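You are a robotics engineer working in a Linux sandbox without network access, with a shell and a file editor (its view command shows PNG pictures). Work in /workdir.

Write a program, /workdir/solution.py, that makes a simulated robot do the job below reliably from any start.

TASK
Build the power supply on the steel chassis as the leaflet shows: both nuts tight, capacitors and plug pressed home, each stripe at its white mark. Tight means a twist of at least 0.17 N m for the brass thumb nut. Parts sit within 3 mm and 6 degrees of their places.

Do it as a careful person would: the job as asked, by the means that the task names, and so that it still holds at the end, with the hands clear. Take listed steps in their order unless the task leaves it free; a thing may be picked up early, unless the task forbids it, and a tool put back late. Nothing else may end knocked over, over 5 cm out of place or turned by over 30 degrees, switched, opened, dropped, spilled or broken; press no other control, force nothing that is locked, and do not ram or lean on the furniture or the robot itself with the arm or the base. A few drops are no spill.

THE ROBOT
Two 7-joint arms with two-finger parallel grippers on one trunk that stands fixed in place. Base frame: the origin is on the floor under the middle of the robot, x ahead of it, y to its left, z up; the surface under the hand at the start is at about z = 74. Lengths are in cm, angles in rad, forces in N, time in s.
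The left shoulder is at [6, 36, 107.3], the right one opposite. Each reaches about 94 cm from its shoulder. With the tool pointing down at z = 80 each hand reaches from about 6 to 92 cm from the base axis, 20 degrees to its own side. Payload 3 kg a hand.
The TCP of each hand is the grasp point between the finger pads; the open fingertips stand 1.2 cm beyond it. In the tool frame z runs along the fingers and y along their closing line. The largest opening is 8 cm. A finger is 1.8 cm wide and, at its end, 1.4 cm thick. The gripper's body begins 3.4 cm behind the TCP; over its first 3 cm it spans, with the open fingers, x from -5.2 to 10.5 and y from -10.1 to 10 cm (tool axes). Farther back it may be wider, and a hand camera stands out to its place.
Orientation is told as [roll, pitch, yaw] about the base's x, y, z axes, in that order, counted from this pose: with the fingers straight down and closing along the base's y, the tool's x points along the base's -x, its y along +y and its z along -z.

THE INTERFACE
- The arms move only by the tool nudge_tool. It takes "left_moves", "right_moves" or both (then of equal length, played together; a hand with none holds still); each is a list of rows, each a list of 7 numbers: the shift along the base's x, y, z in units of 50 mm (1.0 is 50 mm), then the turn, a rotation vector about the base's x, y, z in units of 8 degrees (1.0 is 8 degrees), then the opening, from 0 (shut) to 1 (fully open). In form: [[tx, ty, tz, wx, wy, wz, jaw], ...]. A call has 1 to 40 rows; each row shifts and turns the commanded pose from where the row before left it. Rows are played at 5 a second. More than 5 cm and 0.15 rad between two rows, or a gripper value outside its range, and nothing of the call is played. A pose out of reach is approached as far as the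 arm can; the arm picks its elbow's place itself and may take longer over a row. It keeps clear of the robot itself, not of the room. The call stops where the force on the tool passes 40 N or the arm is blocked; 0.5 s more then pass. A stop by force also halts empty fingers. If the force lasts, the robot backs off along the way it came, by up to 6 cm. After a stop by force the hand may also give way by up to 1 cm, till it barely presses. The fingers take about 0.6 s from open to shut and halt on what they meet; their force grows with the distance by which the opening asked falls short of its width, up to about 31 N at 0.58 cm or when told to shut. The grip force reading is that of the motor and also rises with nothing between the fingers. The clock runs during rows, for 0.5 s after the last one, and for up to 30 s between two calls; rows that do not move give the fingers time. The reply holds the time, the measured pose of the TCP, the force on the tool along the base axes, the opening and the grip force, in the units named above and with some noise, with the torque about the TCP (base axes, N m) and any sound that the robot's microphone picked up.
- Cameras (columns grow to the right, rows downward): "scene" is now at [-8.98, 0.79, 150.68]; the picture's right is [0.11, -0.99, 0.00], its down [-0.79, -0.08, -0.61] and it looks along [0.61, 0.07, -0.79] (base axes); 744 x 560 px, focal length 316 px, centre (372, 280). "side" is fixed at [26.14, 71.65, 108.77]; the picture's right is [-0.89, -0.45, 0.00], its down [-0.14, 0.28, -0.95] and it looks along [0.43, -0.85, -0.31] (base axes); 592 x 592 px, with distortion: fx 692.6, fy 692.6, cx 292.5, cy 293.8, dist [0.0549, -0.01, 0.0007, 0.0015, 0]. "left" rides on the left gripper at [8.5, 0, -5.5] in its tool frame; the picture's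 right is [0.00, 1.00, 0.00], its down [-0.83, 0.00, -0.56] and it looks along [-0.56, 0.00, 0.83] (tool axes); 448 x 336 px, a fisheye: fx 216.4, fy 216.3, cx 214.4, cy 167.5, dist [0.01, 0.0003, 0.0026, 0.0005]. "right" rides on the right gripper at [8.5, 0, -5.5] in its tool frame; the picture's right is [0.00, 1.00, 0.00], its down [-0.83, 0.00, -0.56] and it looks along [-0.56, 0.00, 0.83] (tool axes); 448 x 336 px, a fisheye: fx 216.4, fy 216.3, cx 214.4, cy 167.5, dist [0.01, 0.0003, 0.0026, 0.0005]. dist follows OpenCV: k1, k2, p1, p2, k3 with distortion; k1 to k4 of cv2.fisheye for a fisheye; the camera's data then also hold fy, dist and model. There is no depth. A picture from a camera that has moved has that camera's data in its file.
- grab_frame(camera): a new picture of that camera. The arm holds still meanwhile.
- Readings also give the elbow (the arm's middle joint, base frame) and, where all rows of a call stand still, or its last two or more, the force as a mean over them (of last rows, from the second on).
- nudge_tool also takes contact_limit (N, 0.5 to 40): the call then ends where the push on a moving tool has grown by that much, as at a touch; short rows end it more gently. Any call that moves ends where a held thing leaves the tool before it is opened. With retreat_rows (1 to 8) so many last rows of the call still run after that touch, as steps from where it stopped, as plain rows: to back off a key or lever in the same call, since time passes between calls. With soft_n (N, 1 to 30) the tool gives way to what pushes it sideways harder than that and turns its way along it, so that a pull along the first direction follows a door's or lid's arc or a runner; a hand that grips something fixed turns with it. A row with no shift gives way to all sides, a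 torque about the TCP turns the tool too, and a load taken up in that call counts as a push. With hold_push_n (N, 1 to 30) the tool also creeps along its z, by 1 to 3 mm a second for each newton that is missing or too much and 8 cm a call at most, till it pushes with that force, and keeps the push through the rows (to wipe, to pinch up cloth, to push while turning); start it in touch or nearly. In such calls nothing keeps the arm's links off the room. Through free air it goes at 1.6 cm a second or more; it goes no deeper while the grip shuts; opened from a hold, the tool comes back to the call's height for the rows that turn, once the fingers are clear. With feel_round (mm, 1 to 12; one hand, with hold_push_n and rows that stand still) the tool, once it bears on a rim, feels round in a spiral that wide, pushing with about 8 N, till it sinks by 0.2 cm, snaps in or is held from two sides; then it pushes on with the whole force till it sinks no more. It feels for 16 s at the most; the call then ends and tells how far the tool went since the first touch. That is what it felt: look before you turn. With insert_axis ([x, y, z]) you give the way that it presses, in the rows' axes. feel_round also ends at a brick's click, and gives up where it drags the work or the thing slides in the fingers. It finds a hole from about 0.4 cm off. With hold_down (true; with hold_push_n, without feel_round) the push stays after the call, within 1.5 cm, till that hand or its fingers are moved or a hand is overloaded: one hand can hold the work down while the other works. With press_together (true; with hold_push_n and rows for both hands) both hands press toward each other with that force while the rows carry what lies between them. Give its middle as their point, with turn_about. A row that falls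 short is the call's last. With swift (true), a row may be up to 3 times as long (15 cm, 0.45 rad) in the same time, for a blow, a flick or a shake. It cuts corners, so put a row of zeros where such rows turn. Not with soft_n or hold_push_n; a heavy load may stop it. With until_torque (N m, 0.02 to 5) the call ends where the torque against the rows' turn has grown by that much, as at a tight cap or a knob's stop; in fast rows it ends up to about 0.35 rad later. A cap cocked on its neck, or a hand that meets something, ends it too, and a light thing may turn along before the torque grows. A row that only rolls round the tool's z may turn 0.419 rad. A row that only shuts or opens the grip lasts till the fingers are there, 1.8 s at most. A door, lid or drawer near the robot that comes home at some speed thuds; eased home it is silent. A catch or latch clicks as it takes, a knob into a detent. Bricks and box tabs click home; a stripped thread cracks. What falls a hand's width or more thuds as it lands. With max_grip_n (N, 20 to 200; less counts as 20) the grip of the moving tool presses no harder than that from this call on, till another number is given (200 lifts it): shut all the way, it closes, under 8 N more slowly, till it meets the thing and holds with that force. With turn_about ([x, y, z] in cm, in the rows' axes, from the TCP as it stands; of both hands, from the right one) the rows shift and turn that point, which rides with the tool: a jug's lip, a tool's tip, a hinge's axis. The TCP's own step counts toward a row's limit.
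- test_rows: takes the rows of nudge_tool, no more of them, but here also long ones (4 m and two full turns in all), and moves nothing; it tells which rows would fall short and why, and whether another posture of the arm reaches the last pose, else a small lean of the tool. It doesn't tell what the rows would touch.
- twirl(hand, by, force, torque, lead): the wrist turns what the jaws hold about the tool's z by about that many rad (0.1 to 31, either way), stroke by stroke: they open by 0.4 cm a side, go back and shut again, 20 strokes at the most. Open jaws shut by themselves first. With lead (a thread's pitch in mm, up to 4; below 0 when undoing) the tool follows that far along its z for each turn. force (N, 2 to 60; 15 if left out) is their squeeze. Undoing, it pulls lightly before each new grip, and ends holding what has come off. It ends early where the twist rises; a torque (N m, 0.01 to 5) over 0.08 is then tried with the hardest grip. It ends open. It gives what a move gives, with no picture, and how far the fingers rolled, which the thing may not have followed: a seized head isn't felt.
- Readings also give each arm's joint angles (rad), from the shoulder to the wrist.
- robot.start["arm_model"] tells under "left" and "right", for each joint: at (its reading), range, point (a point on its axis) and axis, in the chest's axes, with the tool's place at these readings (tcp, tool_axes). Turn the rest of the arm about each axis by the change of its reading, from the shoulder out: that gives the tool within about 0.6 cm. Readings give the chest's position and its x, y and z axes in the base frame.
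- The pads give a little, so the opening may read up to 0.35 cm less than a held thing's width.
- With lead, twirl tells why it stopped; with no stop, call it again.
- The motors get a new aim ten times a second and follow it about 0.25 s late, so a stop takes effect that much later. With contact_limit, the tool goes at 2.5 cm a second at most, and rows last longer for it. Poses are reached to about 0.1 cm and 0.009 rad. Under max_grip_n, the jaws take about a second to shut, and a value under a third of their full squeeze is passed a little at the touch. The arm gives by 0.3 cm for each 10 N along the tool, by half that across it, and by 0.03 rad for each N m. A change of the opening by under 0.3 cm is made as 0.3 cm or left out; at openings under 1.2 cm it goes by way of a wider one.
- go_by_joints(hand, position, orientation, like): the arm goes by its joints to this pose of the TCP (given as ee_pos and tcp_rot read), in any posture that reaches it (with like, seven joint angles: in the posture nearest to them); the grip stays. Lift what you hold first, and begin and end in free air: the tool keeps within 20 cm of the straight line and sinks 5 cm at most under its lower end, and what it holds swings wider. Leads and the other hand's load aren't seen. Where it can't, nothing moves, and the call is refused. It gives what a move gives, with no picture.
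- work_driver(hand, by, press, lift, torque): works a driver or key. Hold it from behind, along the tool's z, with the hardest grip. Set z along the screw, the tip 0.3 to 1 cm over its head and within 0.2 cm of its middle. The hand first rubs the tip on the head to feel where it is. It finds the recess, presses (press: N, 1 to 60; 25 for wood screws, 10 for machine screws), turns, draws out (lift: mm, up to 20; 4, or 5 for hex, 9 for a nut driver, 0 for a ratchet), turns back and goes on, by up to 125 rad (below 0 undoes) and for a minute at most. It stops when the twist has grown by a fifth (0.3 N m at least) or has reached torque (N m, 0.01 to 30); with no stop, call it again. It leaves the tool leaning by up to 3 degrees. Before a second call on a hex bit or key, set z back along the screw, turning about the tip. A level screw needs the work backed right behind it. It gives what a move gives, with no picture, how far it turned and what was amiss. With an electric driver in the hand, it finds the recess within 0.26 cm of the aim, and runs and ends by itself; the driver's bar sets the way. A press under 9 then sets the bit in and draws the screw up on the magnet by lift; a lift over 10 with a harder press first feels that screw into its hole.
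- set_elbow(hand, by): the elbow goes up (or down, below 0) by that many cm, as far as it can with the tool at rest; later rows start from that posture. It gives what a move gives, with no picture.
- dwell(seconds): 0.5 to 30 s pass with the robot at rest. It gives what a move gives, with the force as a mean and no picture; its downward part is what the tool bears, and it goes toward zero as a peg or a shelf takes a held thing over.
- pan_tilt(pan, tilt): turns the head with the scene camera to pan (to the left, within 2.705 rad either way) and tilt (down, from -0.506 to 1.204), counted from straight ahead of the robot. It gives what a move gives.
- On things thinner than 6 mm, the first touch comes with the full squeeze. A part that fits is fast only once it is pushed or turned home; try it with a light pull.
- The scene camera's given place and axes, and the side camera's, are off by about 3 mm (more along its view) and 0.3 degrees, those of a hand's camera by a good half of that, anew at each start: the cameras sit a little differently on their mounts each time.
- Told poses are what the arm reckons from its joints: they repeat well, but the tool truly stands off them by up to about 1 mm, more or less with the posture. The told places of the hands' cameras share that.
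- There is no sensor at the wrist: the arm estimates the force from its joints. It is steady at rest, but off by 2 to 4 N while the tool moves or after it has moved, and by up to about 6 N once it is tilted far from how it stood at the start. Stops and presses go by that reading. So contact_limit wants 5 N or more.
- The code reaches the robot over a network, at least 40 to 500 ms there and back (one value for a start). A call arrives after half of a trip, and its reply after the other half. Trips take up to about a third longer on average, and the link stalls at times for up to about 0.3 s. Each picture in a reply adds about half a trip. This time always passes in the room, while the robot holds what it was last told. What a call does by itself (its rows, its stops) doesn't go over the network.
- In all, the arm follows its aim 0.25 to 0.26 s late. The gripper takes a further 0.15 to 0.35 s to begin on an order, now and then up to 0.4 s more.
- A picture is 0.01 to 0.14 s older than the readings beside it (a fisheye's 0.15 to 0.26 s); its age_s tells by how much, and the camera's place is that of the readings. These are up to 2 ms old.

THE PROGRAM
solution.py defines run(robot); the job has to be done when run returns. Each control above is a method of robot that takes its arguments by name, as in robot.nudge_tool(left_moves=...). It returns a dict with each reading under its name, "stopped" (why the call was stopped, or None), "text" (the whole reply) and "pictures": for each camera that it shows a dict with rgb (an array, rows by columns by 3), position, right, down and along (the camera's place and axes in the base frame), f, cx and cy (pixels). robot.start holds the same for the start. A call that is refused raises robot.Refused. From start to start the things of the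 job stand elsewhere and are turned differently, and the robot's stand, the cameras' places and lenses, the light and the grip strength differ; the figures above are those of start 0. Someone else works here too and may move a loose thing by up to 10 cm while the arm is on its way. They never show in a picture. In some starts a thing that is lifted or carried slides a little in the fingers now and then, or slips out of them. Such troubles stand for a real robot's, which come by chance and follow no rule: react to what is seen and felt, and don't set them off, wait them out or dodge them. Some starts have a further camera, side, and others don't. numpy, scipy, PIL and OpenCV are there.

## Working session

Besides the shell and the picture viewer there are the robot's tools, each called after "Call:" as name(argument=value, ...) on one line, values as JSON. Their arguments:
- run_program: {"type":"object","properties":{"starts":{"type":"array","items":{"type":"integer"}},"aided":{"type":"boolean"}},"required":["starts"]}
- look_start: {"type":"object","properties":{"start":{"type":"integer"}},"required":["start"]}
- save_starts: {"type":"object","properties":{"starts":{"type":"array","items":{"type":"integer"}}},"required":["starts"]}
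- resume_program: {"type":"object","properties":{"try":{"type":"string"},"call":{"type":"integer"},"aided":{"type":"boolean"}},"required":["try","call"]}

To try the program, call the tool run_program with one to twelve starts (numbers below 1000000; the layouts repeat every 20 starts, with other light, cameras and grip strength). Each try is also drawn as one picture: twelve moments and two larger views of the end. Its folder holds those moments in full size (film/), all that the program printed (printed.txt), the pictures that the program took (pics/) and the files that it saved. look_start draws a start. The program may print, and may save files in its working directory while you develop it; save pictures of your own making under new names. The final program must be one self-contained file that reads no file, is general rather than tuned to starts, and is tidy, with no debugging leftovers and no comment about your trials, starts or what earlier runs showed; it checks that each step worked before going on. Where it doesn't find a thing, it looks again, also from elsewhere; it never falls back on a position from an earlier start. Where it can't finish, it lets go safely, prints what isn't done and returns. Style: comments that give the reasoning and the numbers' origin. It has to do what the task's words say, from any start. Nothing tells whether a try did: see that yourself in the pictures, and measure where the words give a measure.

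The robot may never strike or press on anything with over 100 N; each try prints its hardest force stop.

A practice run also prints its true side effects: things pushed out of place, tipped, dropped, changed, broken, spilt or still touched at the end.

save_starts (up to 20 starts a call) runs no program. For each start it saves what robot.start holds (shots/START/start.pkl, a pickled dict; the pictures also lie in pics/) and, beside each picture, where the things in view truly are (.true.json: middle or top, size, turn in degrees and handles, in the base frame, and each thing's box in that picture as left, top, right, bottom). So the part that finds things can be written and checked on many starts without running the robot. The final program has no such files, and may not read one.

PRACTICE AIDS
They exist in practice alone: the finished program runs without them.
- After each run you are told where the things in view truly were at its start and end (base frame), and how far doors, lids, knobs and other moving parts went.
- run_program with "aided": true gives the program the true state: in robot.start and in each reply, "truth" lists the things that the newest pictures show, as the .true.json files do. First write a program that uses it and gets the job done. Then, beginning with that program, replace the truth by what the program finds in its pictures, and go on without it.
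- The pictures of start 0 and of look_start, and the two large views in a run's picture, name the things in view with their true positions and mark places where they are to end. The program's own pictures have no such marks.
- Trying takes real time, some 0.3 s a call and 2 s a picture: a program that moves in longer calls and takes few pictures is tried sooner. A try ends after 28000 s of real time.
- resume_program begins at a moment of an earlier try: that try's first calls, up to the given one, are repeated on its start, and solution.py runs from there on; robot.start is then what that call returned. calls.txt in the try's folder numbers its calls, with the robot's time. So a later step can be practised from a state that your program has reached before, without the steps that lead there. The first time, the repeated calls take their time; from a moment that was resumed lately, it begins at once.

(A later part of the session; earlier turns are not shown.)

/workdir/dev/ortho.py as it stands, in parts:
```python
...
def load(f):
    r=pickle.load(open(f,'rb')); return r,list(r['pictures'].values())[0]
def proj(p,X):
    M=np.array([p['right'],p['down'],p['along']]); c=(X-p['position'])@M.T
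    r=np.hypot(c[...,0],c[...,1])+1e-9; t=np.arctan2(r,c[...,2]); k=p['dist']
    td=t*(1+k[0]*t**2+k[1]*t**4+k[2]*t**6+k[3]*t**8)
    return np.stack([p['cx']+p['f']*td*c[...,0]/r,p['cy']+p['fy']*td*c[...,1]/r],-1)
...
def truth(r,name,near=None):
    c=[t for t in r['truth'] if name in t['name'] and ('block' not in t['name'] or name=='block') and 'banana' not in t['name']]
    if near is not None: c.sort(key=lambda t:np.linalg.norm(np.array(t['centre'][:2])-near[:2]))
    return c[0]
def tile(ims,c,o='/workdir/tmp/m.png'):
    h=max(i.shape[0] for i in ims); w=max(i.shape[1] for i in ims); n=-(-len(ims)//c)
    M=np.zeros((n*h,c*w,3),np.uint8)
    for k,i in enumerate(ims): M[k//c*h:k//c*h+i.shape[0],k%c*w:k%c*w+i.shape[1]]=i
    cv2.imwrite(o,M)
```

View /workdir/tmp/m.png

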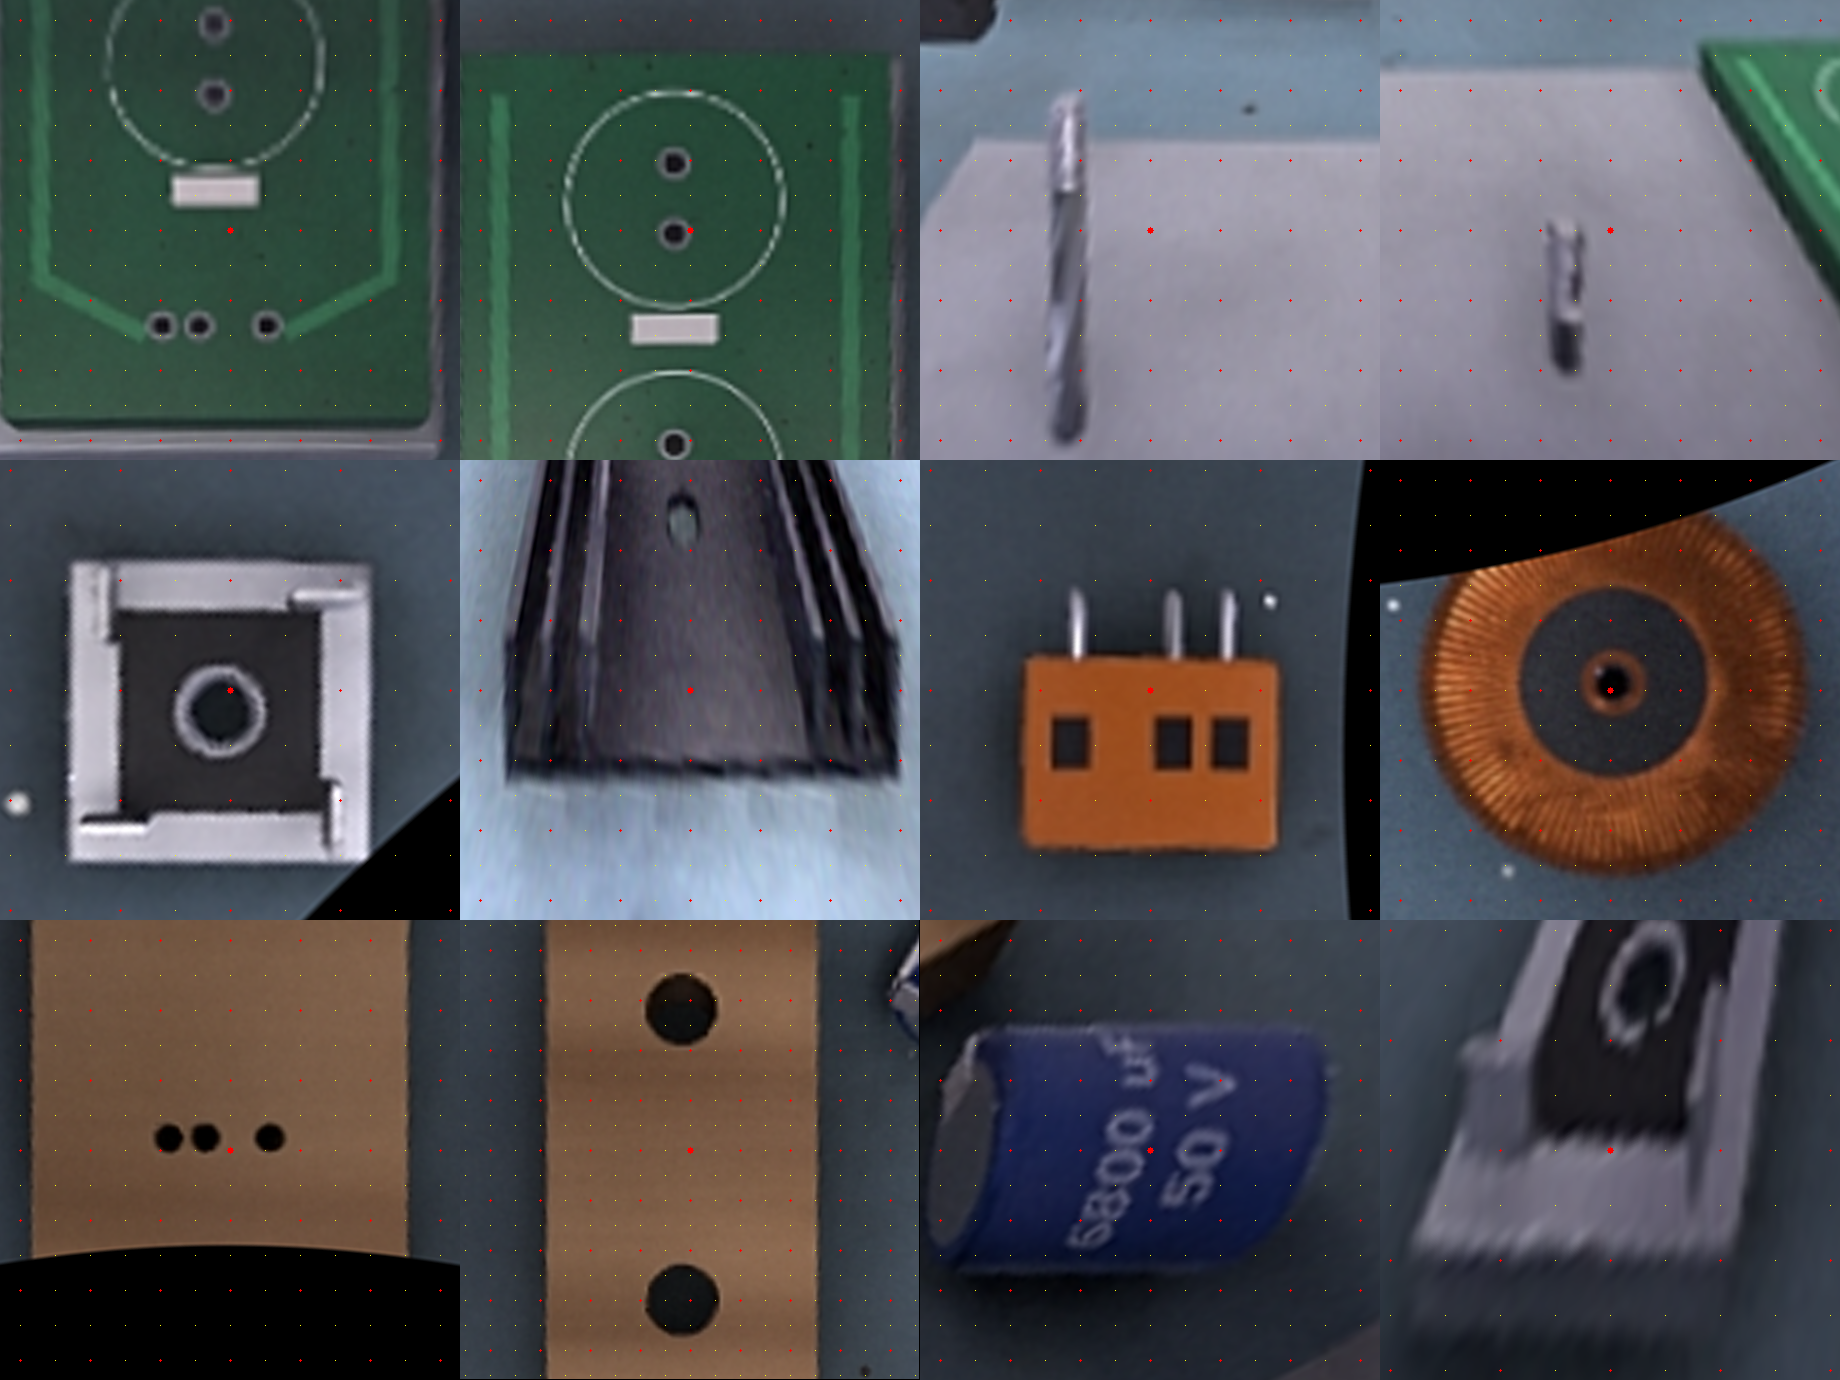

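```bash
cd /workdir; mkdir -p src; cat > src/10_geometry.py <<'E'
from collections import namedtuple
from functools import lru_cache
from itertools import product

import cv2
import numpy as np
from numpy.linalg import inv, norm
from scipy.spatial.transform import Rotation

# ---------------------------------------------------------------------------- poses
# Lengths are in cm, angles in rad, forces in N. A pose is a 4 x 4 matrix.

DEG = np.pi / 180


def shift(x, y, z):
    pose = np.eye(4)
    pose[:3, 3] = x, y, z
    return pose


def turn(x=0.0, y=0.0, z=0.0):
    """A turn about x, then y, then z."""
    pose = np.eye(4)
    pose[:3, :3] = Rotation.from_euler("xyz", [x, y, z]).as_matrix()
    return pose


def placed(pose, point):
    """The same attitude at another point."""
    pose = pose.copy()
    pose[:3, 3] = point
    return pose


def apply(pose, points):
    return np.asarray(points) @ pose[:3, :3].T + pose[:3, 3]


def difference(a, b):
    """The shift and the rotation vector that lead from pose b to pose a."""
    return np.r_[a[:3, 3] - b[:3, 3], Rotation.from_matrix(a[:3, :3] @ b[:3, :3].T).as_rotvec()]


def stepped(pose, step):
    """The pose after a step as difference() gives it."""
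    pose = shift(*step[:3]) @ pose
    pose[:3, :3] = Rotation.from_rotvec(step[3:]).as_matrix() @ pose[:3, :3]
    return pose


def apart(a, b):
    """The distance of two poses, seen from above."""
    return norm(a[:2, 3] - b[:2, 3])


def heading(pose, axis=0):
    return np.arctan2(pose[1, axis], pose[0, axis])


def wrap(angle, period=2 * np.pi):
    return (angle + period / 2) % period - period / 2


DOWN = turn(y=np.pi)   # the tool with its fingers down and its camera toward the robot


# A solid is a box, or the upright cylinder inside it. Faces of one paint are taken to have
# about the same colour; a faceted solid is lit differently on faces that look different ways.
Solid = namedtuple("Solid", "low high round paint faceted")


def box(paint, x, y, z, faceted=True):
    """x, y and z are ranges; a single number h stands for -h to h."""
    ends = np.array([(-e, e) if np.isscalar(e) else sorted(e) for e in (x, y, z)], np.float32)
    return Solid(ends[:, 0], ends[:, 1], False, paint, faceted)


def around(middle, half):
    return middle - half, middle + half


def rod(paint, radius, z, x=0.0, y=0.0, faceted=True):
    return box(paint, around(x, radius), around(y, radius), z, faceted)._replace(round=True)


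def spot(paint, radius, z, x=0.0, y=0.0, layer=1):
    """A round print, or a hole's mouth, on a face at height z; higher layers cover lower."""
    return rod(paint, radius, around(z, 0.002 * layer), x, y, faceted=False)

E
cat > src/30_vision.py <<'E'

# ---------------------------------------------------------------------------- pictures

def cast(solids, pose, camera, rays):
    """Which face each ray (3 x n, camera axes) meets, 0 for none, and at what distance."""
    seen_from = (inv(pose) @ camera).astype(np.float32)
    eye, rays = seen_from[:3, 3], seen_from[:3, :3] @ rays
    rays[rays == 0] = 1e-9
    face = np.zeros(rays.shape[1], np.uint8)
    depth = np.full(rays.shape[1], 1e4, np.float32)
    paints = list(dict.fromkeys(solid.paint for solid in solids))
    for solid in solids:
        middle, half = (solid.low + solid.high) / 2 - eye, (solid.high - solid.low) / 2
        tangent = middle @ middle - half @ half     # only rays through its bounding ball count
        some = np.flatnonzero(middle @ rays > (np.sqrt(tangent) if tangent > 0 else -1e4))
        way = rays[:, some]
        centre, reach = middle[:, None] / way, np.abs(half[:, None] / way)
        enter, leave = centre - reach, centre + reach
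        if solid.round:
            flat = way[0] ** 2 + way[1] ** 2
            nearest = (middle[0] * way[0] + middle[1] * way[1]) / flat
            chord = half[0] ** 2 * flat - (middle[0] * way[1] - middle[1] * way[0]) ** 2
            chord = np.sign(chord) * np.sqrt(np.abs(chord)) / flat
            enter[:2], leave[:2] = nearest - chord, nearest + chord
        first = enter.max(0)
        hit = (first > 0) & (first < leave.min(0)) & (first < depth[some])
        side = enter[:, hit].argmax(0) if solid.faceted else 0
        face[some[hit]] = 1 + 3 * paints.index(solid.paint) + side
        depth[some[hit]] = first[hit]
    return face, depth


class Lens(namedtuple("Lens", "fx fy cx cy dist width height")):
    """A hand camera's fisheye, after OpenCV's model."""

    def stretch(self, angle):
        return 1 + sum(k * angle ** (2 * i + 2) for i, k in enumerate(self.dist))

    def rays(self, u, v):
        x, y = (np.ravel(u) - self.cx) / self.fx, (np.ravel(v) - self.cy) / self.fy
        angle = radius = np.hypot(x, y) + 1e-9
        for _ in range(3):
            angle = radius / self.stretch(angle)
        side = np.sin(angle) / radius
        return np.array([x * side, y * side, np.cos(angle)], np.float32)

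    def pixels(self, points):
        x, y, z = np.moveaxis(points, -1, 0)
        radius = np.hypot(x, y) + 1e-9
        angle = np.arctan2(radius, z)
        scale = angle * self.stretch(angle) / radius
        return np.stack([self.cx + self.fx * scale * x, self.cy + self.fy * scale * y], -1)

    @lru_cache(maxsize=4)
    def all_rays(self):
        return self.rays(*np.meshgrid(np.arange(self.width), np.arange(self.height)))


def told_camera(picture):
    pose = shift(*picture["position"])
    axes = np.array([picture["right"], picture["down"], picture["along"]]).T
    pose[:3, :3] = Rotation.from_matrix(axes).as_matrix()
    return pose


def grown(mask, pixels):
    return cv2.dilate(mask.astype(np.uint8), np.ones((2 * pixels + 1,) * 2, np.uint8)) > 0


class View:
    """A hand camera's picture, its pose, and which pixels show the bench unhindered."""

    def __init__(self, picture, tool, mount, opening):
        self.rgb = picture["rgb"].astype(np.float32)
        height, width = self.rgb.shape[:2]
        self.lens = Lens(picture["f"], picture["fy"], picture["cx"], picture["cy"],
                         tuple(picture["dist"]), width, height)
        self.tool, self.camera = tool, tool @ mount
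        # The lens's circle ends about 60 degrees off its axis.
        self.clear = self.lens.all_rays()[2].reshape(height, width) > np.cos(57 * DEG)
        self.hide(gripper_solids(opening), tool)

    def outline(self, solids, pose):
        face = cast(solids, pose, self.camera, self.lens.all_rays())[0]
        return face.reshape(self.clear.shape) > 0

    def hide(self, solids, pose):
        self.clear &= ~grown(self.outline(solids, pose), 2)

    def pixels(self, points):
        return self.lens.pixels(apply(inv(self.camera), points))

    def on_level(self, u, v, z):
        """Where the rays of these pixels cross the height z."""
        rays = (self.camera[:3, :3] @ self.lens.rays(u, v)).T
        reach = (z - self.camera[2, 3]) / np.minimum(rays[:, 2], -1e-3)
        return self.camera[:3, 3] + reach[:, None] * rays


def blurred(image, sigma):
    return cv2.GaussianBlur(image, (0, 0), sigma)


def slopes(image):
    return [cv2.Sobel(image, cv2.CV_32F, dx, 1 - dx, ksize=1, scale=0.5) for dx in (1, 0)]


def dot(a, b):
    return np.einsum("...c,...c->...", a, b)


def bounds(solids):
    return np.min([s.low for s in solids], 0), np.max([s.high for s in solids], 0)


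class Patch:
    """The part of a view around one thing, shrunk by a whole factor, to compare drawings with."""

    # Four rays a pixel, each in a row and a column of its own: edges move in quarter pixels.
    SAMPLES = np.array([[-1, -3], [3, -1], [1, 3], [-3, 1]]) / 8

    def __init__(self, view, solids, pose, shrink):
        self.view, self.shrink = view, shrink
        frame = list(product(*np.linspace(*bounds(solids), 4).T))
        frame = view.pixels(apply(pose, frame))
        size = view.lens.width, view.lens.height
        left, top = np.clip(frame.min(0) - 9 * shrink, 0, size).astype(int)
        right, bottom = np.clip(frame.max(0) + 9 * shrink, 0, size).astype(int)
        self.size = rows, columns = (bottom - top) // shrink, (right - left) // shrink
        self.usable = min(self.size) > 12
        if not self.usable:
            return
        cut = np.s_[top:top + rows * shrink, left:left + columns * shrink]
        rgb, clear = (cv2.resize(image[cut].astype(np.float32), (columns, rows),
                                 interpolation=cv2.INTER_AREA) for image in (view.rgb, view.clear))
        self.rgb = blurred(rgb, 0.7)
        self.clear = (blurred(clear, 0.7) > 0.95).astype(np.float32)
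        self.blur = np.hypot(0.7, 0.7 / shrink)     # ours, and about the lens's own
        u, v = np.meshgrid(left + (np.arange(columns) + 0.5) * shrink - 0.5,
                           top + (np.arange(rows) + 0.5) * shrink - 0.5)
        self.rays = np.hstack([view.lens.rays(u + du * shrink, v + dv * shrink)
                               for du, dv in self.SAMPLES])

    def shares(self, solids, pose):
        """How much of each pixel each face takes, and the distance of the nearest surface."""
        face, depth = cast(solids, pose, self.view.camera, self.rays)
        face = face.reshape(4, *self.size)
        shares = {k: blurred((face == k).sum(0, dtype=np.uint8) * np.float32(0.25), self.blur)
                  for k in np.flatnonzero(np.bincount(face.ravel()))}
        depth = depth.reshape(4, *self.size).min(0)
        return shares, np.where(depth < 1e3, depth, cv2.erode(depth, np.ones((7, 7), np.uint8)))

    def colours(self, shares):
        """Each face's colour as this picture has it: one by least squares, then its shading."""
        table = np.array([share.ravel() for share in shares.values()])
        seen = table * self.clear.ravel()
        rgb = self.rgb.reshape(-1, 3)
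        mean = rgb.mean(0)
        steady = 0.02 * np.eye(len(table), dtype=np.float32)
        plain = mean + np.linalg.solve(seen @ table.T + steady, seen @ (rgb - mean))
        rest = (rgb - table.T @ plain).reshape(self.rgb.shape)
        colours = {}
        for (k, share), colour in zip(shares.items(), plain):
            pure = np.square(np.square(share)) * self.clear
            if pure.sum() > 12:
                weight = cv2.blur(pure, (11, 11))[..., None] + 0.02
                colour = colour + cv2.blur(rest * pure[..., None], (11, 11)) / weight
            colours[k] = colour
        return colours

    def drawing(self, solids, pose):
        shares, depth = self.shares(solids, pose)
        colours = self.colours(shares)
        return sum(share[..., None] * colours[k] for k, share in shares.items()), depth

    def equations(self, solids, pose, pivot):
        """Normal equations for the shift, and the turn about pivot, that fit the drawing better."""
        drawing, depth = self.drawing(solids, pose)
        across, down = slopes(drawing)
        miss = self.rgb - drawing
        edge = dot(across, across) + dot(down, down)
        # Faint and strong edges count alike, down to the grain of about 3 grey levels a pixel;
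        # an edge that misses by over half a pixel counts less. The factor 4 makes ten pixels
        # of outline one reading that is good to 0.3 pixels.
        weight = self.clear / 4 / (blurred(edge, 1.5) + 9 + 4 * blurred(dot(miss, miss), 1.5))
        use = (depth < 1e3) & (edge > 2) & (weight > 0)
        rays = self.rays.reshape(3, 4, *self.size)[:, 0, use].T
        points = rays * depth[use][:, None].astype(float)
        lens, axes = self.view.lens, self.view.camera[:3, :3]
        here = lens.pixels(points)
        flow = np.stack([lens.pixels(points + 0.01 * axis) - here for axis in axes], -1)
        flow /= 0.01 * self.shrink
        lever = apply(self.view.camera, points) - pivot
        flow = np.concatenate([flow, np.cross(lever[:, None], flow)], -1)
        change = -(across[use][..., None] * flow[:, :1] + down[use][..., None] * flow[:, 1:])
        weighted = (change * weight[use][:, None, None]).reshape(-1, 6)
        return weighted.T @ change.reshape(-1, 6), weighted.T @ miss[use].ravel()

    def agreement(self, solids, pose):
        """How many edge pixels the drawing explains, and how many there are on and by the thing."""
        drawing, depth = self.drawing(solids, pose)
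        real = slopes(self.rgb)
        edge = sum(dot(s, s) for s in real)
        miss = sum(dot(a - b, a - b) for a, b in zip(real, slopes(drawing)))
        weight = self.clear * (depth < 1e3) / (blurred(edge, 1.5) + 40)
        return np.array([((edge - miss) * weight).sum(), (edge * weight).sum()]) * self.shrink


Fit = namedtuple("Fit", "pose gain share information")


def fit(solids, guess, views, spread, frame=None, shrinks=(2, 1), rounds=6):
    """Move a drawing of the solids from the guess until it lies on the pictures.

    spread says how far the guess may be off along and about the axes of frame (by default the
    base's axes at the thing's origin). Gives the pose, how many of the edges it explains, their
    share of all, and the inverse covariance of the six steps.
    """
    frame = shift(*guess[:3, 3]) if frame is None else frame
    prior = np.diag(1 / np.maximum(spread, 1e-5) ** 2)
    steps, pose, information, patches = np.zeros(6), guess, np.zeros((6, 6)), []
    for shrink in shrinks:
        patches = [p for p in (Patch(view, solids, pose, shrink) for view in views) if p.usable]
        for _ in range(rounds if patches else 0):
            axes = np.zeros((6, 6))
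            axes[:3, :3] = frame[:3, :3]
            axes[3:, 3:] = frame[:3, :3] @ np.c_[turn(0, *steps[4:])[:3, :2], [0, 0, 1]]
            parts = [p.equations(solids, pose, apply(frame, steps[:3])) for p in patches]
            information = axes.T @ sum(part[0] for part in parts) @ axes
            pull = axes.T @ sum(part[1] for part in parts) - prior @ steps
            # The fitted shading takes up part of a miss, so the plain step falls short.
            step = 1.3 * np.linalg.solve(information + prior, pull)
            steps += step
            pose = frame @ shift(*steps[:3]) @ turn(*steps[3:]) @ inv(frame) @ guess
            if step @ information @ step < 0.1:
                break
    gain, edges = sum((p.agreement(solids, pose) for p in patches), np.array([0.0, 10.0]))
    return Fit(pose, gain, gain / edges, information)

E
cat > dev/shapes0.py <<'E'
def gripper_solids(opening):
    solids = [box("palm", 2.3, 10.2, (-3.3, -12))]
    for side in (-1, 1):
        face = side * opening / 2
        solids += [box("pad", 0.95, (face - side * 0.05, face + side * 1.5), (-0.8, 1.22)),
                   box("neck", 1.05, (face + side * 0.2, face + side * 2.2), (-0.6, -1.8)),
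                   box("root", 1.1, (face + side * 0.2, face + side * 2.8), (-1.5, -3.4))]
    return solids
P={}
P['chassis']=dict(px=11.5,py=6,pz=1.2,bx0=4.9,bx1=11.1,by=5.7,bz=2.2,cx=8,c1=3.5,c2=-.5,ring=1.56,hp=.5,hr=.13,pr=.22,mx=.62,my=1.87,mh=.22,ply=-4.3,pp=.508,tx=2.5,tw=.12,t0=-3.6,t1=5,s1=-7.5,s2=.5,h1=6.2,h2=3.2,sr=.25)
def chassis(px,py,pz,bx0,bx1,by,bz,cx,c1,c2,ring,hp,hr,pr,mx,my,mh,ply,pp,tx,tw,t0,t1,s1,s2,h1,h2,sr):
    s=[box('steel',px,py,(0,pz)),box('green',(bx0,bx1),by,(pz,bz)),rod('stud',sr,(pz,h1),s1,faceted=False),rod('stud2',sr,(pz,h2),s2,faceted=False)]
    holes=[(cx+k*pp,ply) for k in(-1.5,-.5,1.5)]
    for c in(c1,c2):
        s+=[spot('ring',ring+.03,bz,cx,c),spot('inner',ring-.03,bz,cx,c,2),box('white',around(cx,mx),around(c-my,mh),around(bz,.002),False)]
        holes+=[(cx,c-hp),(cx,c+hp)]
    for x,y in holes: s+=[spot('pad',pr,bz,x,y,3),spot('hole',hr,bz,x,y,4)]
    for k in(-1,1): s+=[box('track',around(cx+k*tx,tw),(t0,t1),around(bz,.002),False)]
    return s
P['rubber']=dict(r=2.6,t=.3,h=.3)
P['steel disc']=dict(r=2.4,t=.3,h=.3)
def disc(r,t,h): return [rod('a',r,(0,t)),spot('h',h,t),rod('peg',.17,(0,.4),faceted=False)]
P['transformer']=dict(r=2.9,e=.6,h=3.0,core=1.37,eye=.47,hole=.28,b0=.9,b1=2.1)
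def transformer(r,e,h,core,eye,hole,b0,b1):
    s=[rod('copper',r-.02-e+e*np.cos(a),(e-e*np.sin(a),h-e+e*np.sin(a)),faceted=False) for a in np.radians([10,30,45,60,75,90])]
    return s+[rod('tape',r,(b0,b1),faceted=False),spot('core',core,h),spot('eye',eye,h,layer=2),spot('hole',hole,h,layer=3)]
P['sink']=dict(x=2.85,y=2.2,b=.3,h=2.1,f1=1.68,f2=2.23,t=.07,hole=.3)
def sink(x,y,b,h,f1,f2,t,hole):
    return [box('base',x-.01,y-.005,(0,b)),spot('hole',hole,b)]+[box('fin',around(k*f,t),y,(0,h)) for k in(-1,1) for f in(f1,f2,x-t)]
P['rectifier']=dict(a=1.43,b=.8,core=.94,eye=.42,hole=.28,h=1.8,t0=.55,t1=1.18,ty=1.05,tt=.04)
def rectifier(a,b,core,eye,hole,h,t0,t1,ty,tt):
    s=[box('case',a,a,(0,b)),box('core',core,core,around(b,.002),False),spot('eye',eye,b,layer=2),spot('hole',hole,b,layer=3)]
    for k in(-1,1): s+=[box('tab',(k*t0,k*t1),around(k*ty,tt),(b,h)),box('tab',around(-k*ty,tt),(k*t0,k*t1),(b,h))]
    return s
P['nut']=dict(r=1.25,h=2.4,b=1.4,s=.5,hole=.25)
def nut(r,h,b,s,hole): return [rod('head',r,(b,h)),rod('shank',s,(0,b)),spot('hole',hole,h)]
P['capacitor']=dict(r=1.5,h=4.1,lid=1.2,sw=.4,pin=.7,pr=.07,e=.15,so=.02,tab=1.0)
def capacitor(r,h,lid,sw,pin,pr,e,so,tab):
    return [rod('sleeve',r,(0,h-e)),rod('sleeve',r-e*.6,(0.01,h)),spot('lid',lid,h),box('stripe',sw,(-tab,-r-so),(0.02,h+.005))]+[rod('pin',pr,(-pin,0),0,k*.5,False) for k in(-1,1)]
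P['plug']=dict(x=1.2,y=.7,h=1.8,pin=.7,pr=.07,pp=.508,e0=.55,e1=1.05,ew=.18,sr=.17)
def plug(x,y,h,pin,pr,pp,e0,e1,ew,sr):
    s=[box('body',x,y,(0,h))]
    for k in(-1.5,-.5,1.5): s+=[rod('pin',pr,(-pin,0),k*pp,0,False),box('entry',around(k*pp,ew),around(-y,.002),(e0,e1),False),spot('screw',sr,h,k*pp)]
    return s
P['block']=dict(x=2.8,y=8.5,h=1.4,r=.75,y1=0,y2=6,y3=-5.8,pr=.21,pp=.508)
def block(x,y,h,r,y1,y2,y3,pr,pp):
    return [box('wood',x,y,(0,h)),spot('hole',r,h,0,y1),spot('hole2',r,h,0,y2)]+[spot('holes',pr,h,k*pp,y3) for k in(-1.5,-.5,1.5)]
F={'chassis':chassis,'rubber':disc,'steel disc':disc,'transformer':transformer,'sink':sink,'rectifier':rectifier,'nut':nut,'capacitor':capacitor,'plug':plug,'block':block}
E
cat > dev/vis0.py <<'E'
import sys,glob,time,pickle,os
os.environ['OMP_NUM_THREADS']='1'; os.environ['OPENBLAS_NUM_THREADS']='1'
sys.path.insert(0,'/workdir/dev')
from ortho import load,truth,tile
for f in('src/10_geometry.py','src/30_vision.py','dev/shapes0.py'): exec(compile(open('/workdir/'+f).read(),f,'exec'))
np.set_printoptions(precision=3,suppress=True,linewidth=200)
a=np.arctan2(8.5,12.5)
MOUNT=shift(8.5,0,-5.5); MOUNT[:3,:3]=np.array([[0,1,0],[-np.cos(a),0,-np.sin(a)],[-np.sin(a),0,np.cos(a)]]).T
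def toolof(r):
    T=shift(*r['p']); T[:3,:3]=r['R']; return T
def overlay(v,solids,pose,s=3,crop=True,size=None):
    u,w=np.meshgrid((np.arange(448*s)+.5)/s-.5,(np.arange(336*s)+.5)/s-.5)
    im=cv2.resize(v.rgb[...,::-1],None,fx=s,fy=s,interpolation=cv2.INTER_CUBIC)
    m=cv2.resize(v.clear.astype(np.uint8),None,fx=s,fy=s,interpolation=cv2.INTER_NEAREST)
    if crop:
        px=v.pixels(apply(pose,list(product(*np.linspace(*bounds(solids),3).T))))
        lo,hi=px.min(0)-12,px.max(0)+12
        if size: c=(lo+hi)/2; lo,hi=c-size/2,c+size/2
        x0,y0=np.clip(lo*s,0,[446*s,334*s]).astype(int); x1,y1=np.maximum((hi*s).astype(int),[x0+4,y0+4]); c=np.s_[y0:y1,x0:x1]; u,w,im,m=u[c],w[c],im[c],m[c]
    f=cast(solids,pose,v.camera,v.lens.rays(u,w))[0].reshape(u.shape)
    e=(f!=np.roll(f,1,0))|(f!=np.roll(f,1,1)); im=np.clip(im,0,255).copy()
    im[e]=im[e]*.4+np.array([0,255,255])*.6
    im[(m!=np.roll(m,1,0))|(m!=np.roll(m,1,1))]=(0,0,255)
    return im.astype(np.uint8)[::-1,::-1].copy()
E
cat > tmp/c1.py <<'E'
exec(open('/workdir/dev/vis0.py').read())
S=chassis(**P['chassis']); ims=[]
for d in sorted(glob.glob('runs/005*'))[:2]:
  for f in sorted(glob.glob(d+'/cal_*.pkl')):
    r,p=load(f); t=truth(r,'chassis'); g=shift(*t['centre'][:2],74)@turn(z=t['yaw']*DEG)
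    t0=time.time(); v=View(p,toolof(r),MOUNT,r['width']); t1=time.time()
    x=fit(S,g,[v],[1,1,1,.05,.05,.05],shrinks=(4,2,1))
    print(f[9:],difference(x.pose,g),round(x.gain),round(x.share,2),'mount',difference(inv(v.tool)@told_camera(p),MOUNT),round(t1-t0,2),round(time.time()-t1,2))
    if f[-5] in '14': ims.append(overlay(v,S,x.pose,2,False))
tile(ims[:4],2)
E
python3 tmp/c1.py
```

```text
start0/cal_l0.pkl [ 0.22   0.105  0.108  0.008 -0.     0.002] 7295 0.77 mount [ 0.077  0.057 -0.01   0.002 -0.002  0.   ] 0.06 1.16
start0/cal_l1.pkl [ 0.138 -0.143  0.137  0.004 -0.    -0.003] 5883 0.71 mount [ 0.041  0.022  0.006 -0.    -0.001 -0.003] 0.04 1.79
start0/cal_l2.pkl [ 0.001 -0.187  0.235  0.007 -0.023  0.004] 3336 0.39 mount [ 0.039  0.029 -0.001 -0.001  0.    -0.001] 0.03 1.85
start0/cal_l3.pkl [ 0.085 -0.161  0.045  0.01   0.007  0.003] 4853 0.76 mount [ 0.067  0.041  0.045 -0.001 -0.001 -0.   ] 0.03 1.4
start0/cal_l4.pkl [-0.137 -0.149  0.061  0.002  0.001 -0.003] 5612 0.7 mount [ 0.064  0.035 -0.01  -0.    -0.    -0.002] 0.03 1.05
start0/cal_l5.pkl [-0.08   0.136  0.115  0.007  0.007 -0.008] 3705 0.37 mount [ 0.047 -0.023  0.001  0.     0.001 -0.003] 0.03 1.15
start0/cal_r0.pkl [-0.147  0.174  0.363  0.004  0.002  0.002] 4795 0.54 mount [-0.029  0.105  0.05  -0.001 -0.001 -0.001] 0.03 1.65
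start0/cal_r1.pkl [-0.2   -0.037  0.428  0.002  0.004  0.005] 6113 0.62 mount [-0.019  0.154  0.052  0.    -0.001  0.001] 0.03 1.54
start0/cal_r2.pkl [-0.514  0.047  0.898  0.038  0.04   0.009] 3400 0.32 mount [-0.03   0.143  0.042 -0.    -0.    -0.001] 0.03 1.55
start0/cal_r3.pkl [-0.094 -0.022  0.383  0.01   0.     0.004] 5278 0.66 mount [-0.03   0.136  0.037  0.003  0.    -0.001] 0.02 0.83
start0/cal_r4.pkl [ 0.027 -0.094  0.311  0.007 -0.001  0.002] 7141 0.67 mount [-0.057  0.172  0.047  0.001  0.    -0.   ] 0.02 1.03
start0/cal_r5.pkl [ 0.148  0.027  0.334  0.004  0.007 -0.004] 2004 0.19 mount [-0.012  0.145  0.023  0.     0.001 -0.   ] 0.03 1.7
start12/cal_l0.pkl [ 0.186 -0.056  0.141 -0.012  0.004 -0.007] 5515 0.58 mount [ 0.022  0.08  -0.034  0.001  0.    -0.001] 0.03 1.15
start12/cal_l1.pkl [-0.092  0.024  0.237 -0.009  0.01  -0.009] 4489 0.43 mount [ 0.078  0.06   0.007  0.001  0.001 -0.002] 0.03 1.62
start12/cal_l2.pkl [-0.059  0.154  0.193 -0.021  0.011 -0.005] 4276 0.36 mount [ 0.065  0.019 -0.024 -0.001  0.002 -0.001] 0.03 1.81
start12/cal_l3.pkl [-0.082 -0.055  0.245  0.006  0.011 -0.004] 5568 0.72 mount [ 0.057  0.054 -0.018  0.     0.001 -0.001] 0.03 1.59
start12/cal_l4.pkl [-0.009  0.237  0.231  0.005  0.009 -0.004] 9450 0.76 mount [ 0.031  0.028 -0.007  0.002  0.    -0.001] 0.03 1.63
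start12/cal_l5.pkl [ 0.212  0.237  0.215 -0.003  0.003 -0.006] 8599 0.69 mount [ 0.046  0.021 -0.013 -0.001 -0.002 -0.002] 0.03 1.4
start12/cal_r0.pkl [ 0.021  0.092 -0.077 -0.005  0.003 -0.009] 5771 0.52 mount [-0.066  0.083  0.05   0.     0.001 -0.003] 0.03 1.79
start12/cal_r1.pkl [-0.052  0.025 -0.117 -0.007 -0.    -0.01 ] 4924 0.5 mount [-0.051  0.142  0.054 -0.002  0.    -0.   ] 0.03 1.09
start12/cal_r2.pkl [ 0.14   0.243 -0.057 -0.005  0.01  -0.009] 3439 0.37 mount [ 0.073  0.083  0.05  -0.001  0.002 -0.   ] 0.03 1.52
start12/cal_r3.pkl [-0.167 -0.061 -0.059  0.    -0.004 -0.009] 5367 0.58 mount [-0.051  0.164  0.034 -0.     0.    -0.001] 0.04 0.84
start12/cal_r4.pkl [ 0.004 -0.12  -0.068 -0.005  0.01  -0.003] 2189 0.18 mount [-0.048  0.138  0.062 -0.001 -0.003 -0.001] 0.03 1.64
start12/cal_r5.pkl [ 0.005 -0.067 -0.096  0.     0.006 -0.006] 7791 0.63 mount [-0.037  0.139  0.067  0.    -0.001  0.001] 0.03 1.0
```

View /workdir/tmp/m.png

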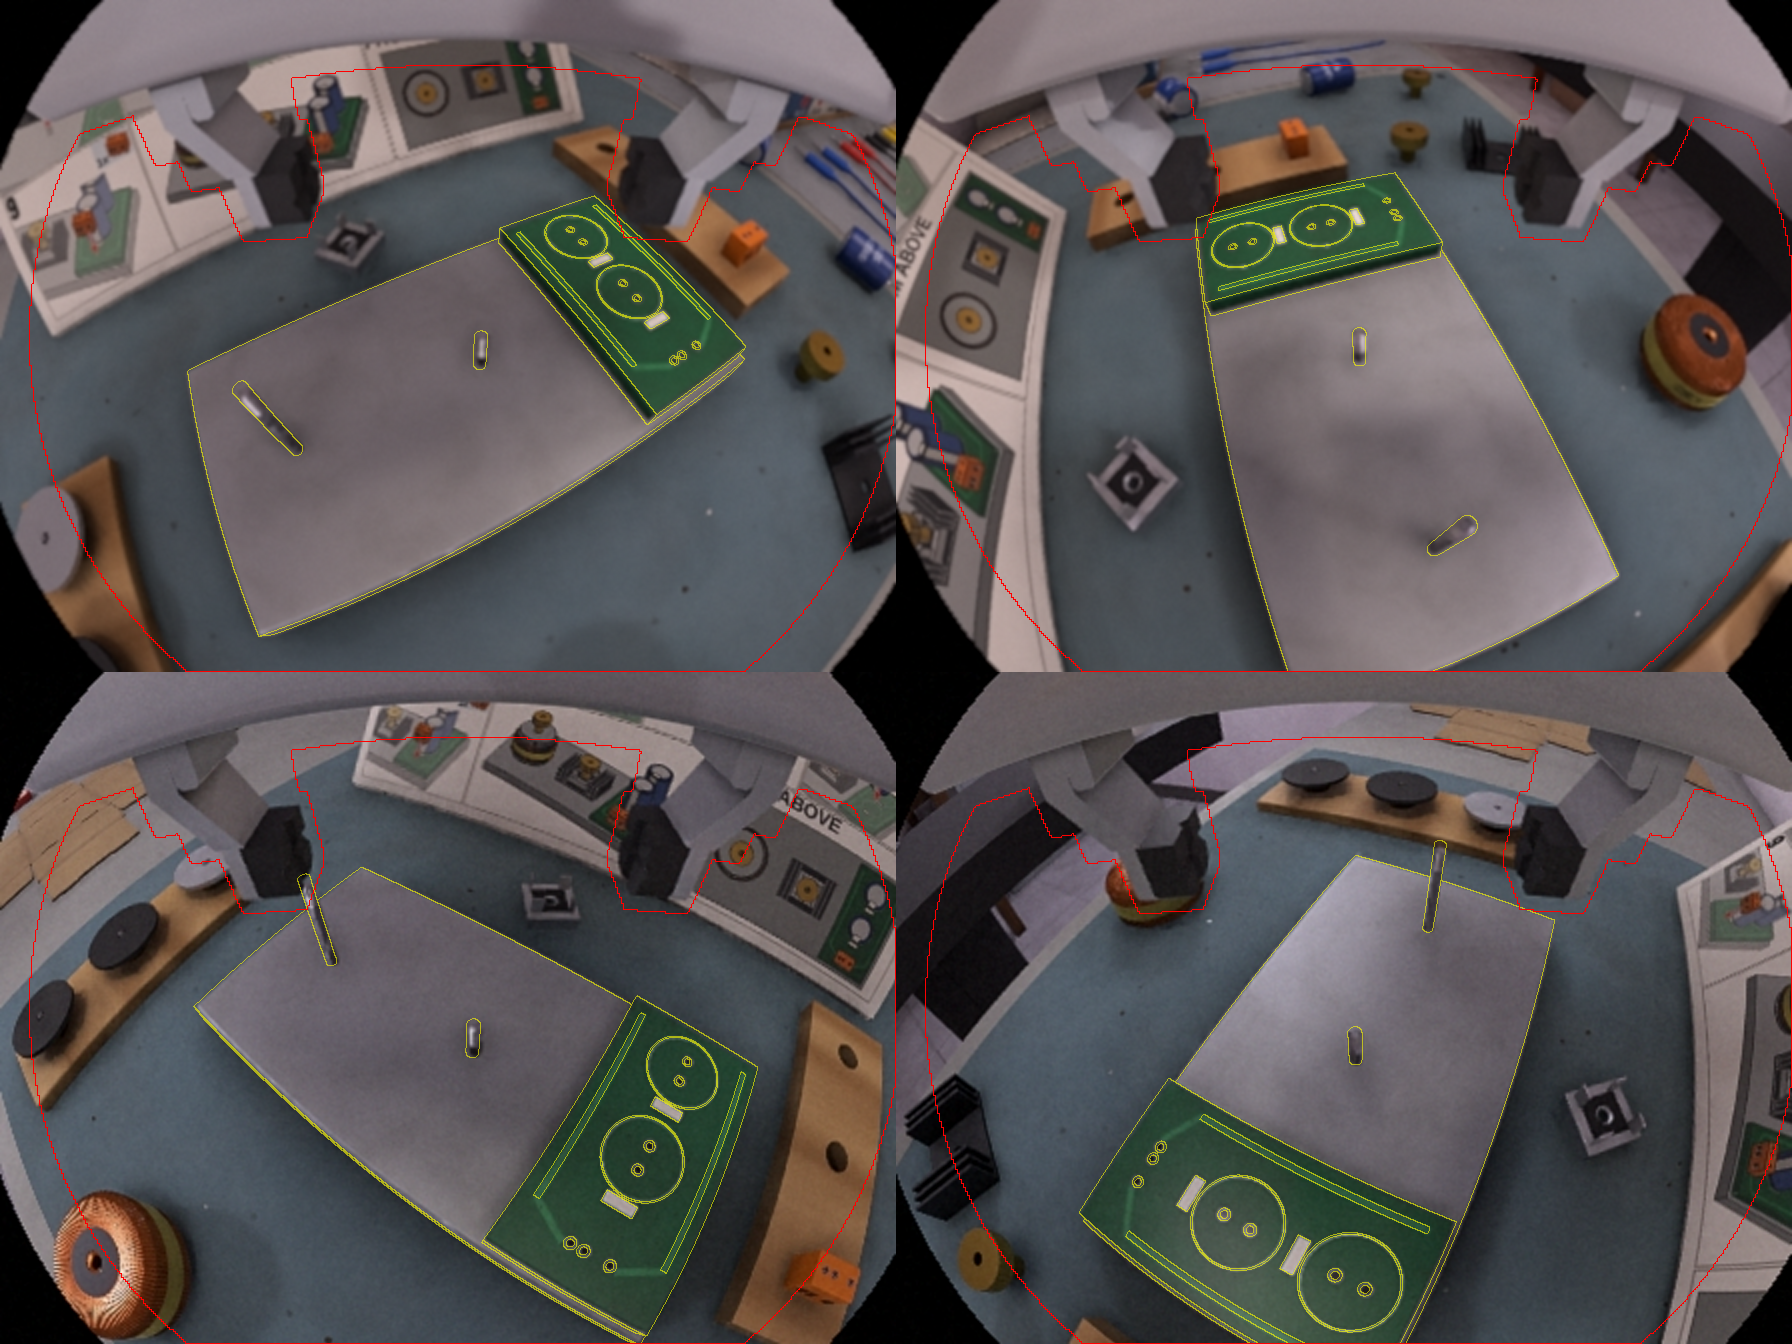

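```bash
cd /workdir; cat >> dev/vis0.py <<'E'
def shape_step(fn,par,free,items,delta=0.03,spread=(1,1,1,.1,.1,.1)):
    """items: [view(s), pose]; one joint GN step on shape, poses eliminated"""
    n=len(free); H=np.eye(n)/0.2**2; b=np.zeros(n); keep=[]
    for it in items:
        views,pose=it[:2]; A=np.zeros((n+6,n+6)); g=np.zeros(n+6)
        for v in views:
            S=fn(**par); pa=Patch(v,S,pose,1)
            if not pa.usable: continue
            sh,_=pa.shares(S,pose); col=pa.colours(sh)
            def draw(S,pose):
                s=pa.shares(S,pose)[0]; return sum(x[...,None]*col.get(k,base) for k,x in s.items())
            base=sum(x[...,None]*col[k] for k,x in sh.items())
            ax,dn=slopes(base); miss=pa.rgb-base; edge=dot(ax,ax)+dot(dn,dn)
            w=pa.clear/4/(blurred(edge,1.5)+9+4*blurred(dot(miss,miss),1.5)); use=(blurred(edge,1)>2)&(w>0)
            J=[]
            for k in free:
                d=min(delta,abs(par[k])*.4) if 0<abs(par[k])<.08 else delta
                J.append(((draw(fn(**{**par,k:par[k]+d}),pose)-draw(fn(**{**par,k:par[k]-d}),pose))/(2*d))[use].ravel())
            size=np.abs(bounds(S)).max()
            for i in range(6):
                d=np.eye(6)[i]*(delta if i<3 else delta/size*1.5)
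                J.append(((draw(S,stepped(pose,d))-draw(S,stepped(pose,-d)))/(2*d[i]))[use].ravel())
            J=np.array(J,float); W=np.repeat(w[use],3)
            A+=(J*W)@J.T; g+=(J*W)@miss[use].ravel()
        Pi=np.diag(1/np.square(it[3] if len(it)>3 else spread)); A[n:,n:]+=Pi
        if len(it)>2: g[n:]-=Pi@difference(pose,it[2])
        Ci=inv(A[n:,n:]); H+=A[:n,:n]-A[:n,n:]@Ci@A[n:,:n]; b+=g[:n]-A[:n,n:]@Ci@g[n:]; keep.append((Ci,A[n:,:n],g[n:]))
    ds=np.clip(np.linalg.solve(H,b)*1.3,-.15,.15)
    for k,d in zip(free,ds): par[k]=round(float(par[k]+d),4)
    for it,(Ci,B,g) in zip(items,keep): it[1]=stepped(it[1],Ci@(g*1.3-B@ds))
    return ds,np.sqrt(np.diag(inv(H)))
E
python3 - <<'E'
s=open('/workdir/dev/shapes0.py').read()
s=s.replace("h2=3.2,sr=.25)","h2=3.2,sr=.25,gz=1.5,z0=0.1)").replace("h1,h2,sr):","h1,h2,sr,gz,z0):").replace("box('steel',px,py,(0,pz)),box('green',(bx0,bx1),by,(pz,bz))","box('steel',px,py,(z0,pz)),box('green',(bx0,bx1),by,(gz,bz)),box('gap',(bx0+.002,bx1-.002),by-.002,(pz,gz),False)")
open('/workdir/dev/shapes0.py','w').write(s)
E
cat > tmp/c2.py <<'E'
exec(open('/workdir/dev/vis0.py').read())
par=P['chassis']; S=chassis(**par); items=[]
fs=sorted(glob.glob('runs/005*/cal_*.pkl'))[int(sys.argv[1])::5]
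for f in fs:
    r,p=load(f); t=truth(r,'chassis'); g=shift(*t['centre'][:2],74)@turn(z=t['yaw']*DEG)
    v=View(p,toolof(r),MOUNT,r['width']); v.clear=~grown(~v.clear,6)
    x=fit(S,g,[v],[1,1,1,.007,.007,.05],shrinks=(4,2,1),rounds=10)
    if x.share>.5: items.append([[v],x.pose])
print(len(items),len(fs))
free=[k for k in par if k not in('px','hp','pp','hr','pr','tw','mh')]
for i in range(5):
    ds,sg=shape_step(chassis,par,free,items); print(np.abs(ds).max())
print(par); print(sg)
print([round(fit(chassis(**par),it[1],it[0],[1]*6,shrinks=(1,)).share,2) for it in items])
E
time (python3 tmp/c2.py 0 > tmp/a0.txt & python3 tmp/c2.py 2 > tmp/a1.txt; wait); cat tmp/a0.txt tmp/a1.txt | sed 's/np.float64//g'
```

```text
11 15
0.09549731738177063
0.15
0.0865349028431669
0.09344918191494274
0.01796727177460494
{'px': 11.5, 'py': 5.9932, 'pz': 1.2933, 'bx0': 4.9401, 'bx1': 11.165, 'by': 5.6793, 'bz': 2.2232, 'cx': 8.0681, 'c1': 3.5116, 'c2': -0.5104, 'ring': 1.5411, 'hp': 0.5, 'hr': 0.13, 'pr': 0.22, 'mx': 0.621, 'my': 1.8636, 'mh': 0.22, 'ply': -4.3388, 'pp': 0.508, 'tx': 2.5128, 'tw': 0.12, 't0': -3.7282, 't1': 5.0092, 's1': -7.3971, 's2': 0.6384, 'h1': 6.0249, 'h2': 3.0919, 'sr': 0.2258, 'gz': 1.4277, 'z0': 0.5076}
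[0.002 0.027 0.004 0.003 0.004 0.027 0.003 0.003 0.003 0.002 0.005 0.003 0.006 0.002 0.022 0.016 0.011 0.016 0.046 0.053 0.005 0.028 0.063]
[(0.81), (0.71), (0.66), (0.62), (0.73), (0.77), (0.75), (0.72), (0.59), (0.68), (0.75)]
8 14
0.15
0.15
0.13706936682324333
0.11832978808772603
0.0783742550501073
{'px': 11.5, 'py': 5.994, 'pz': 1.2127, 'bx0': 4.9527, 'bx1': 11.181, 'by': 5.6792, 'bz': 2.1422, 'cx': 8.0835, 'c1': 3.4978, 'c2': -0.5071, 'ring': 1.5346, 'hp': 0.5, 'hr': 0.13, 'pr': 0.22, 'mx': 0.617, 'my': 1.8469, 'mh': 0.22, 'ply': -4.3064, 'pp': 0.508, 'tx': 2.5047, 'tw': 0.12, 't0': -3.7254, 't1': 5.0046, 's1': -7.3941, 's2': 0.6976, 'h1': 6.0232, 'h2': 2.9884, 'sr': 0.2309, 'gz': 1.4413, 'z0': 0.7338}
[0.003 0.024 0.005 0.004 0.004 0.023 0.004 0.004 0.004 0.002 0.007 0.005 0.007 0.002 0.031 0.02  0.01  0.016 0.048 0.077 0.006 0.025 0.037]
[(0.67), (0.71), (0.76), (0.68), (0.59), (0.68), (0.66), (0.71)]
real	6m56.628s
user	11m42.004s
sys	0m6.728s
```

```bash
cd /workdir; cat > tmp/c3.py <<'E'
exec(open('/workdir/dev/vis0.py').read())
par=P['chassis']; S=chassis(**par); ims=[]
for f in ['runs/005_start0/cal_r5.pkl','runs/005_start12/cal_r4.pkl','runs/005_start0/cal_l2.pkl']:
    r,p=load(f); t=truth(r,'chassis'); g=shift(*t['centre'][:2],74)@turn(z=t['yaw']*DEG)
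    v=View(p,toolof(r),MOUNT,r['width']); v.clear=~grown(~v.clear,6)
    x=fit(S,g,[v],[1,1,1,.007,.007,.05],shrinks=(4,2,1),rounds=10); print(x.share,difference(x.pose,g))
    ims.append(overlay(v,S,x.pose,2,False)[100:600])
    pa=Patch(v,S,x.pose,1); d=pa.drawing(S,x.pose)[0]
    ims.append(cv2.resize(np.clip(d,0,255).astype(np.uint8)[::-1,::-1,::-1],None,fx=2,fy=2)[:500])
tile(ims,2)
E
python3 tmp/c3.py
```

```text
0.22970655328362438 [ 0.13   0.015  0.324  0.005  0.005 -0.004]
0.08259302745097155 [ 0.004 -0.092 -0.07  -0.006  0.011 -0.003]
0.44065027763063164 [ 0.033 -0.133  0.222  0.002 -0.019 -0.   ]
```

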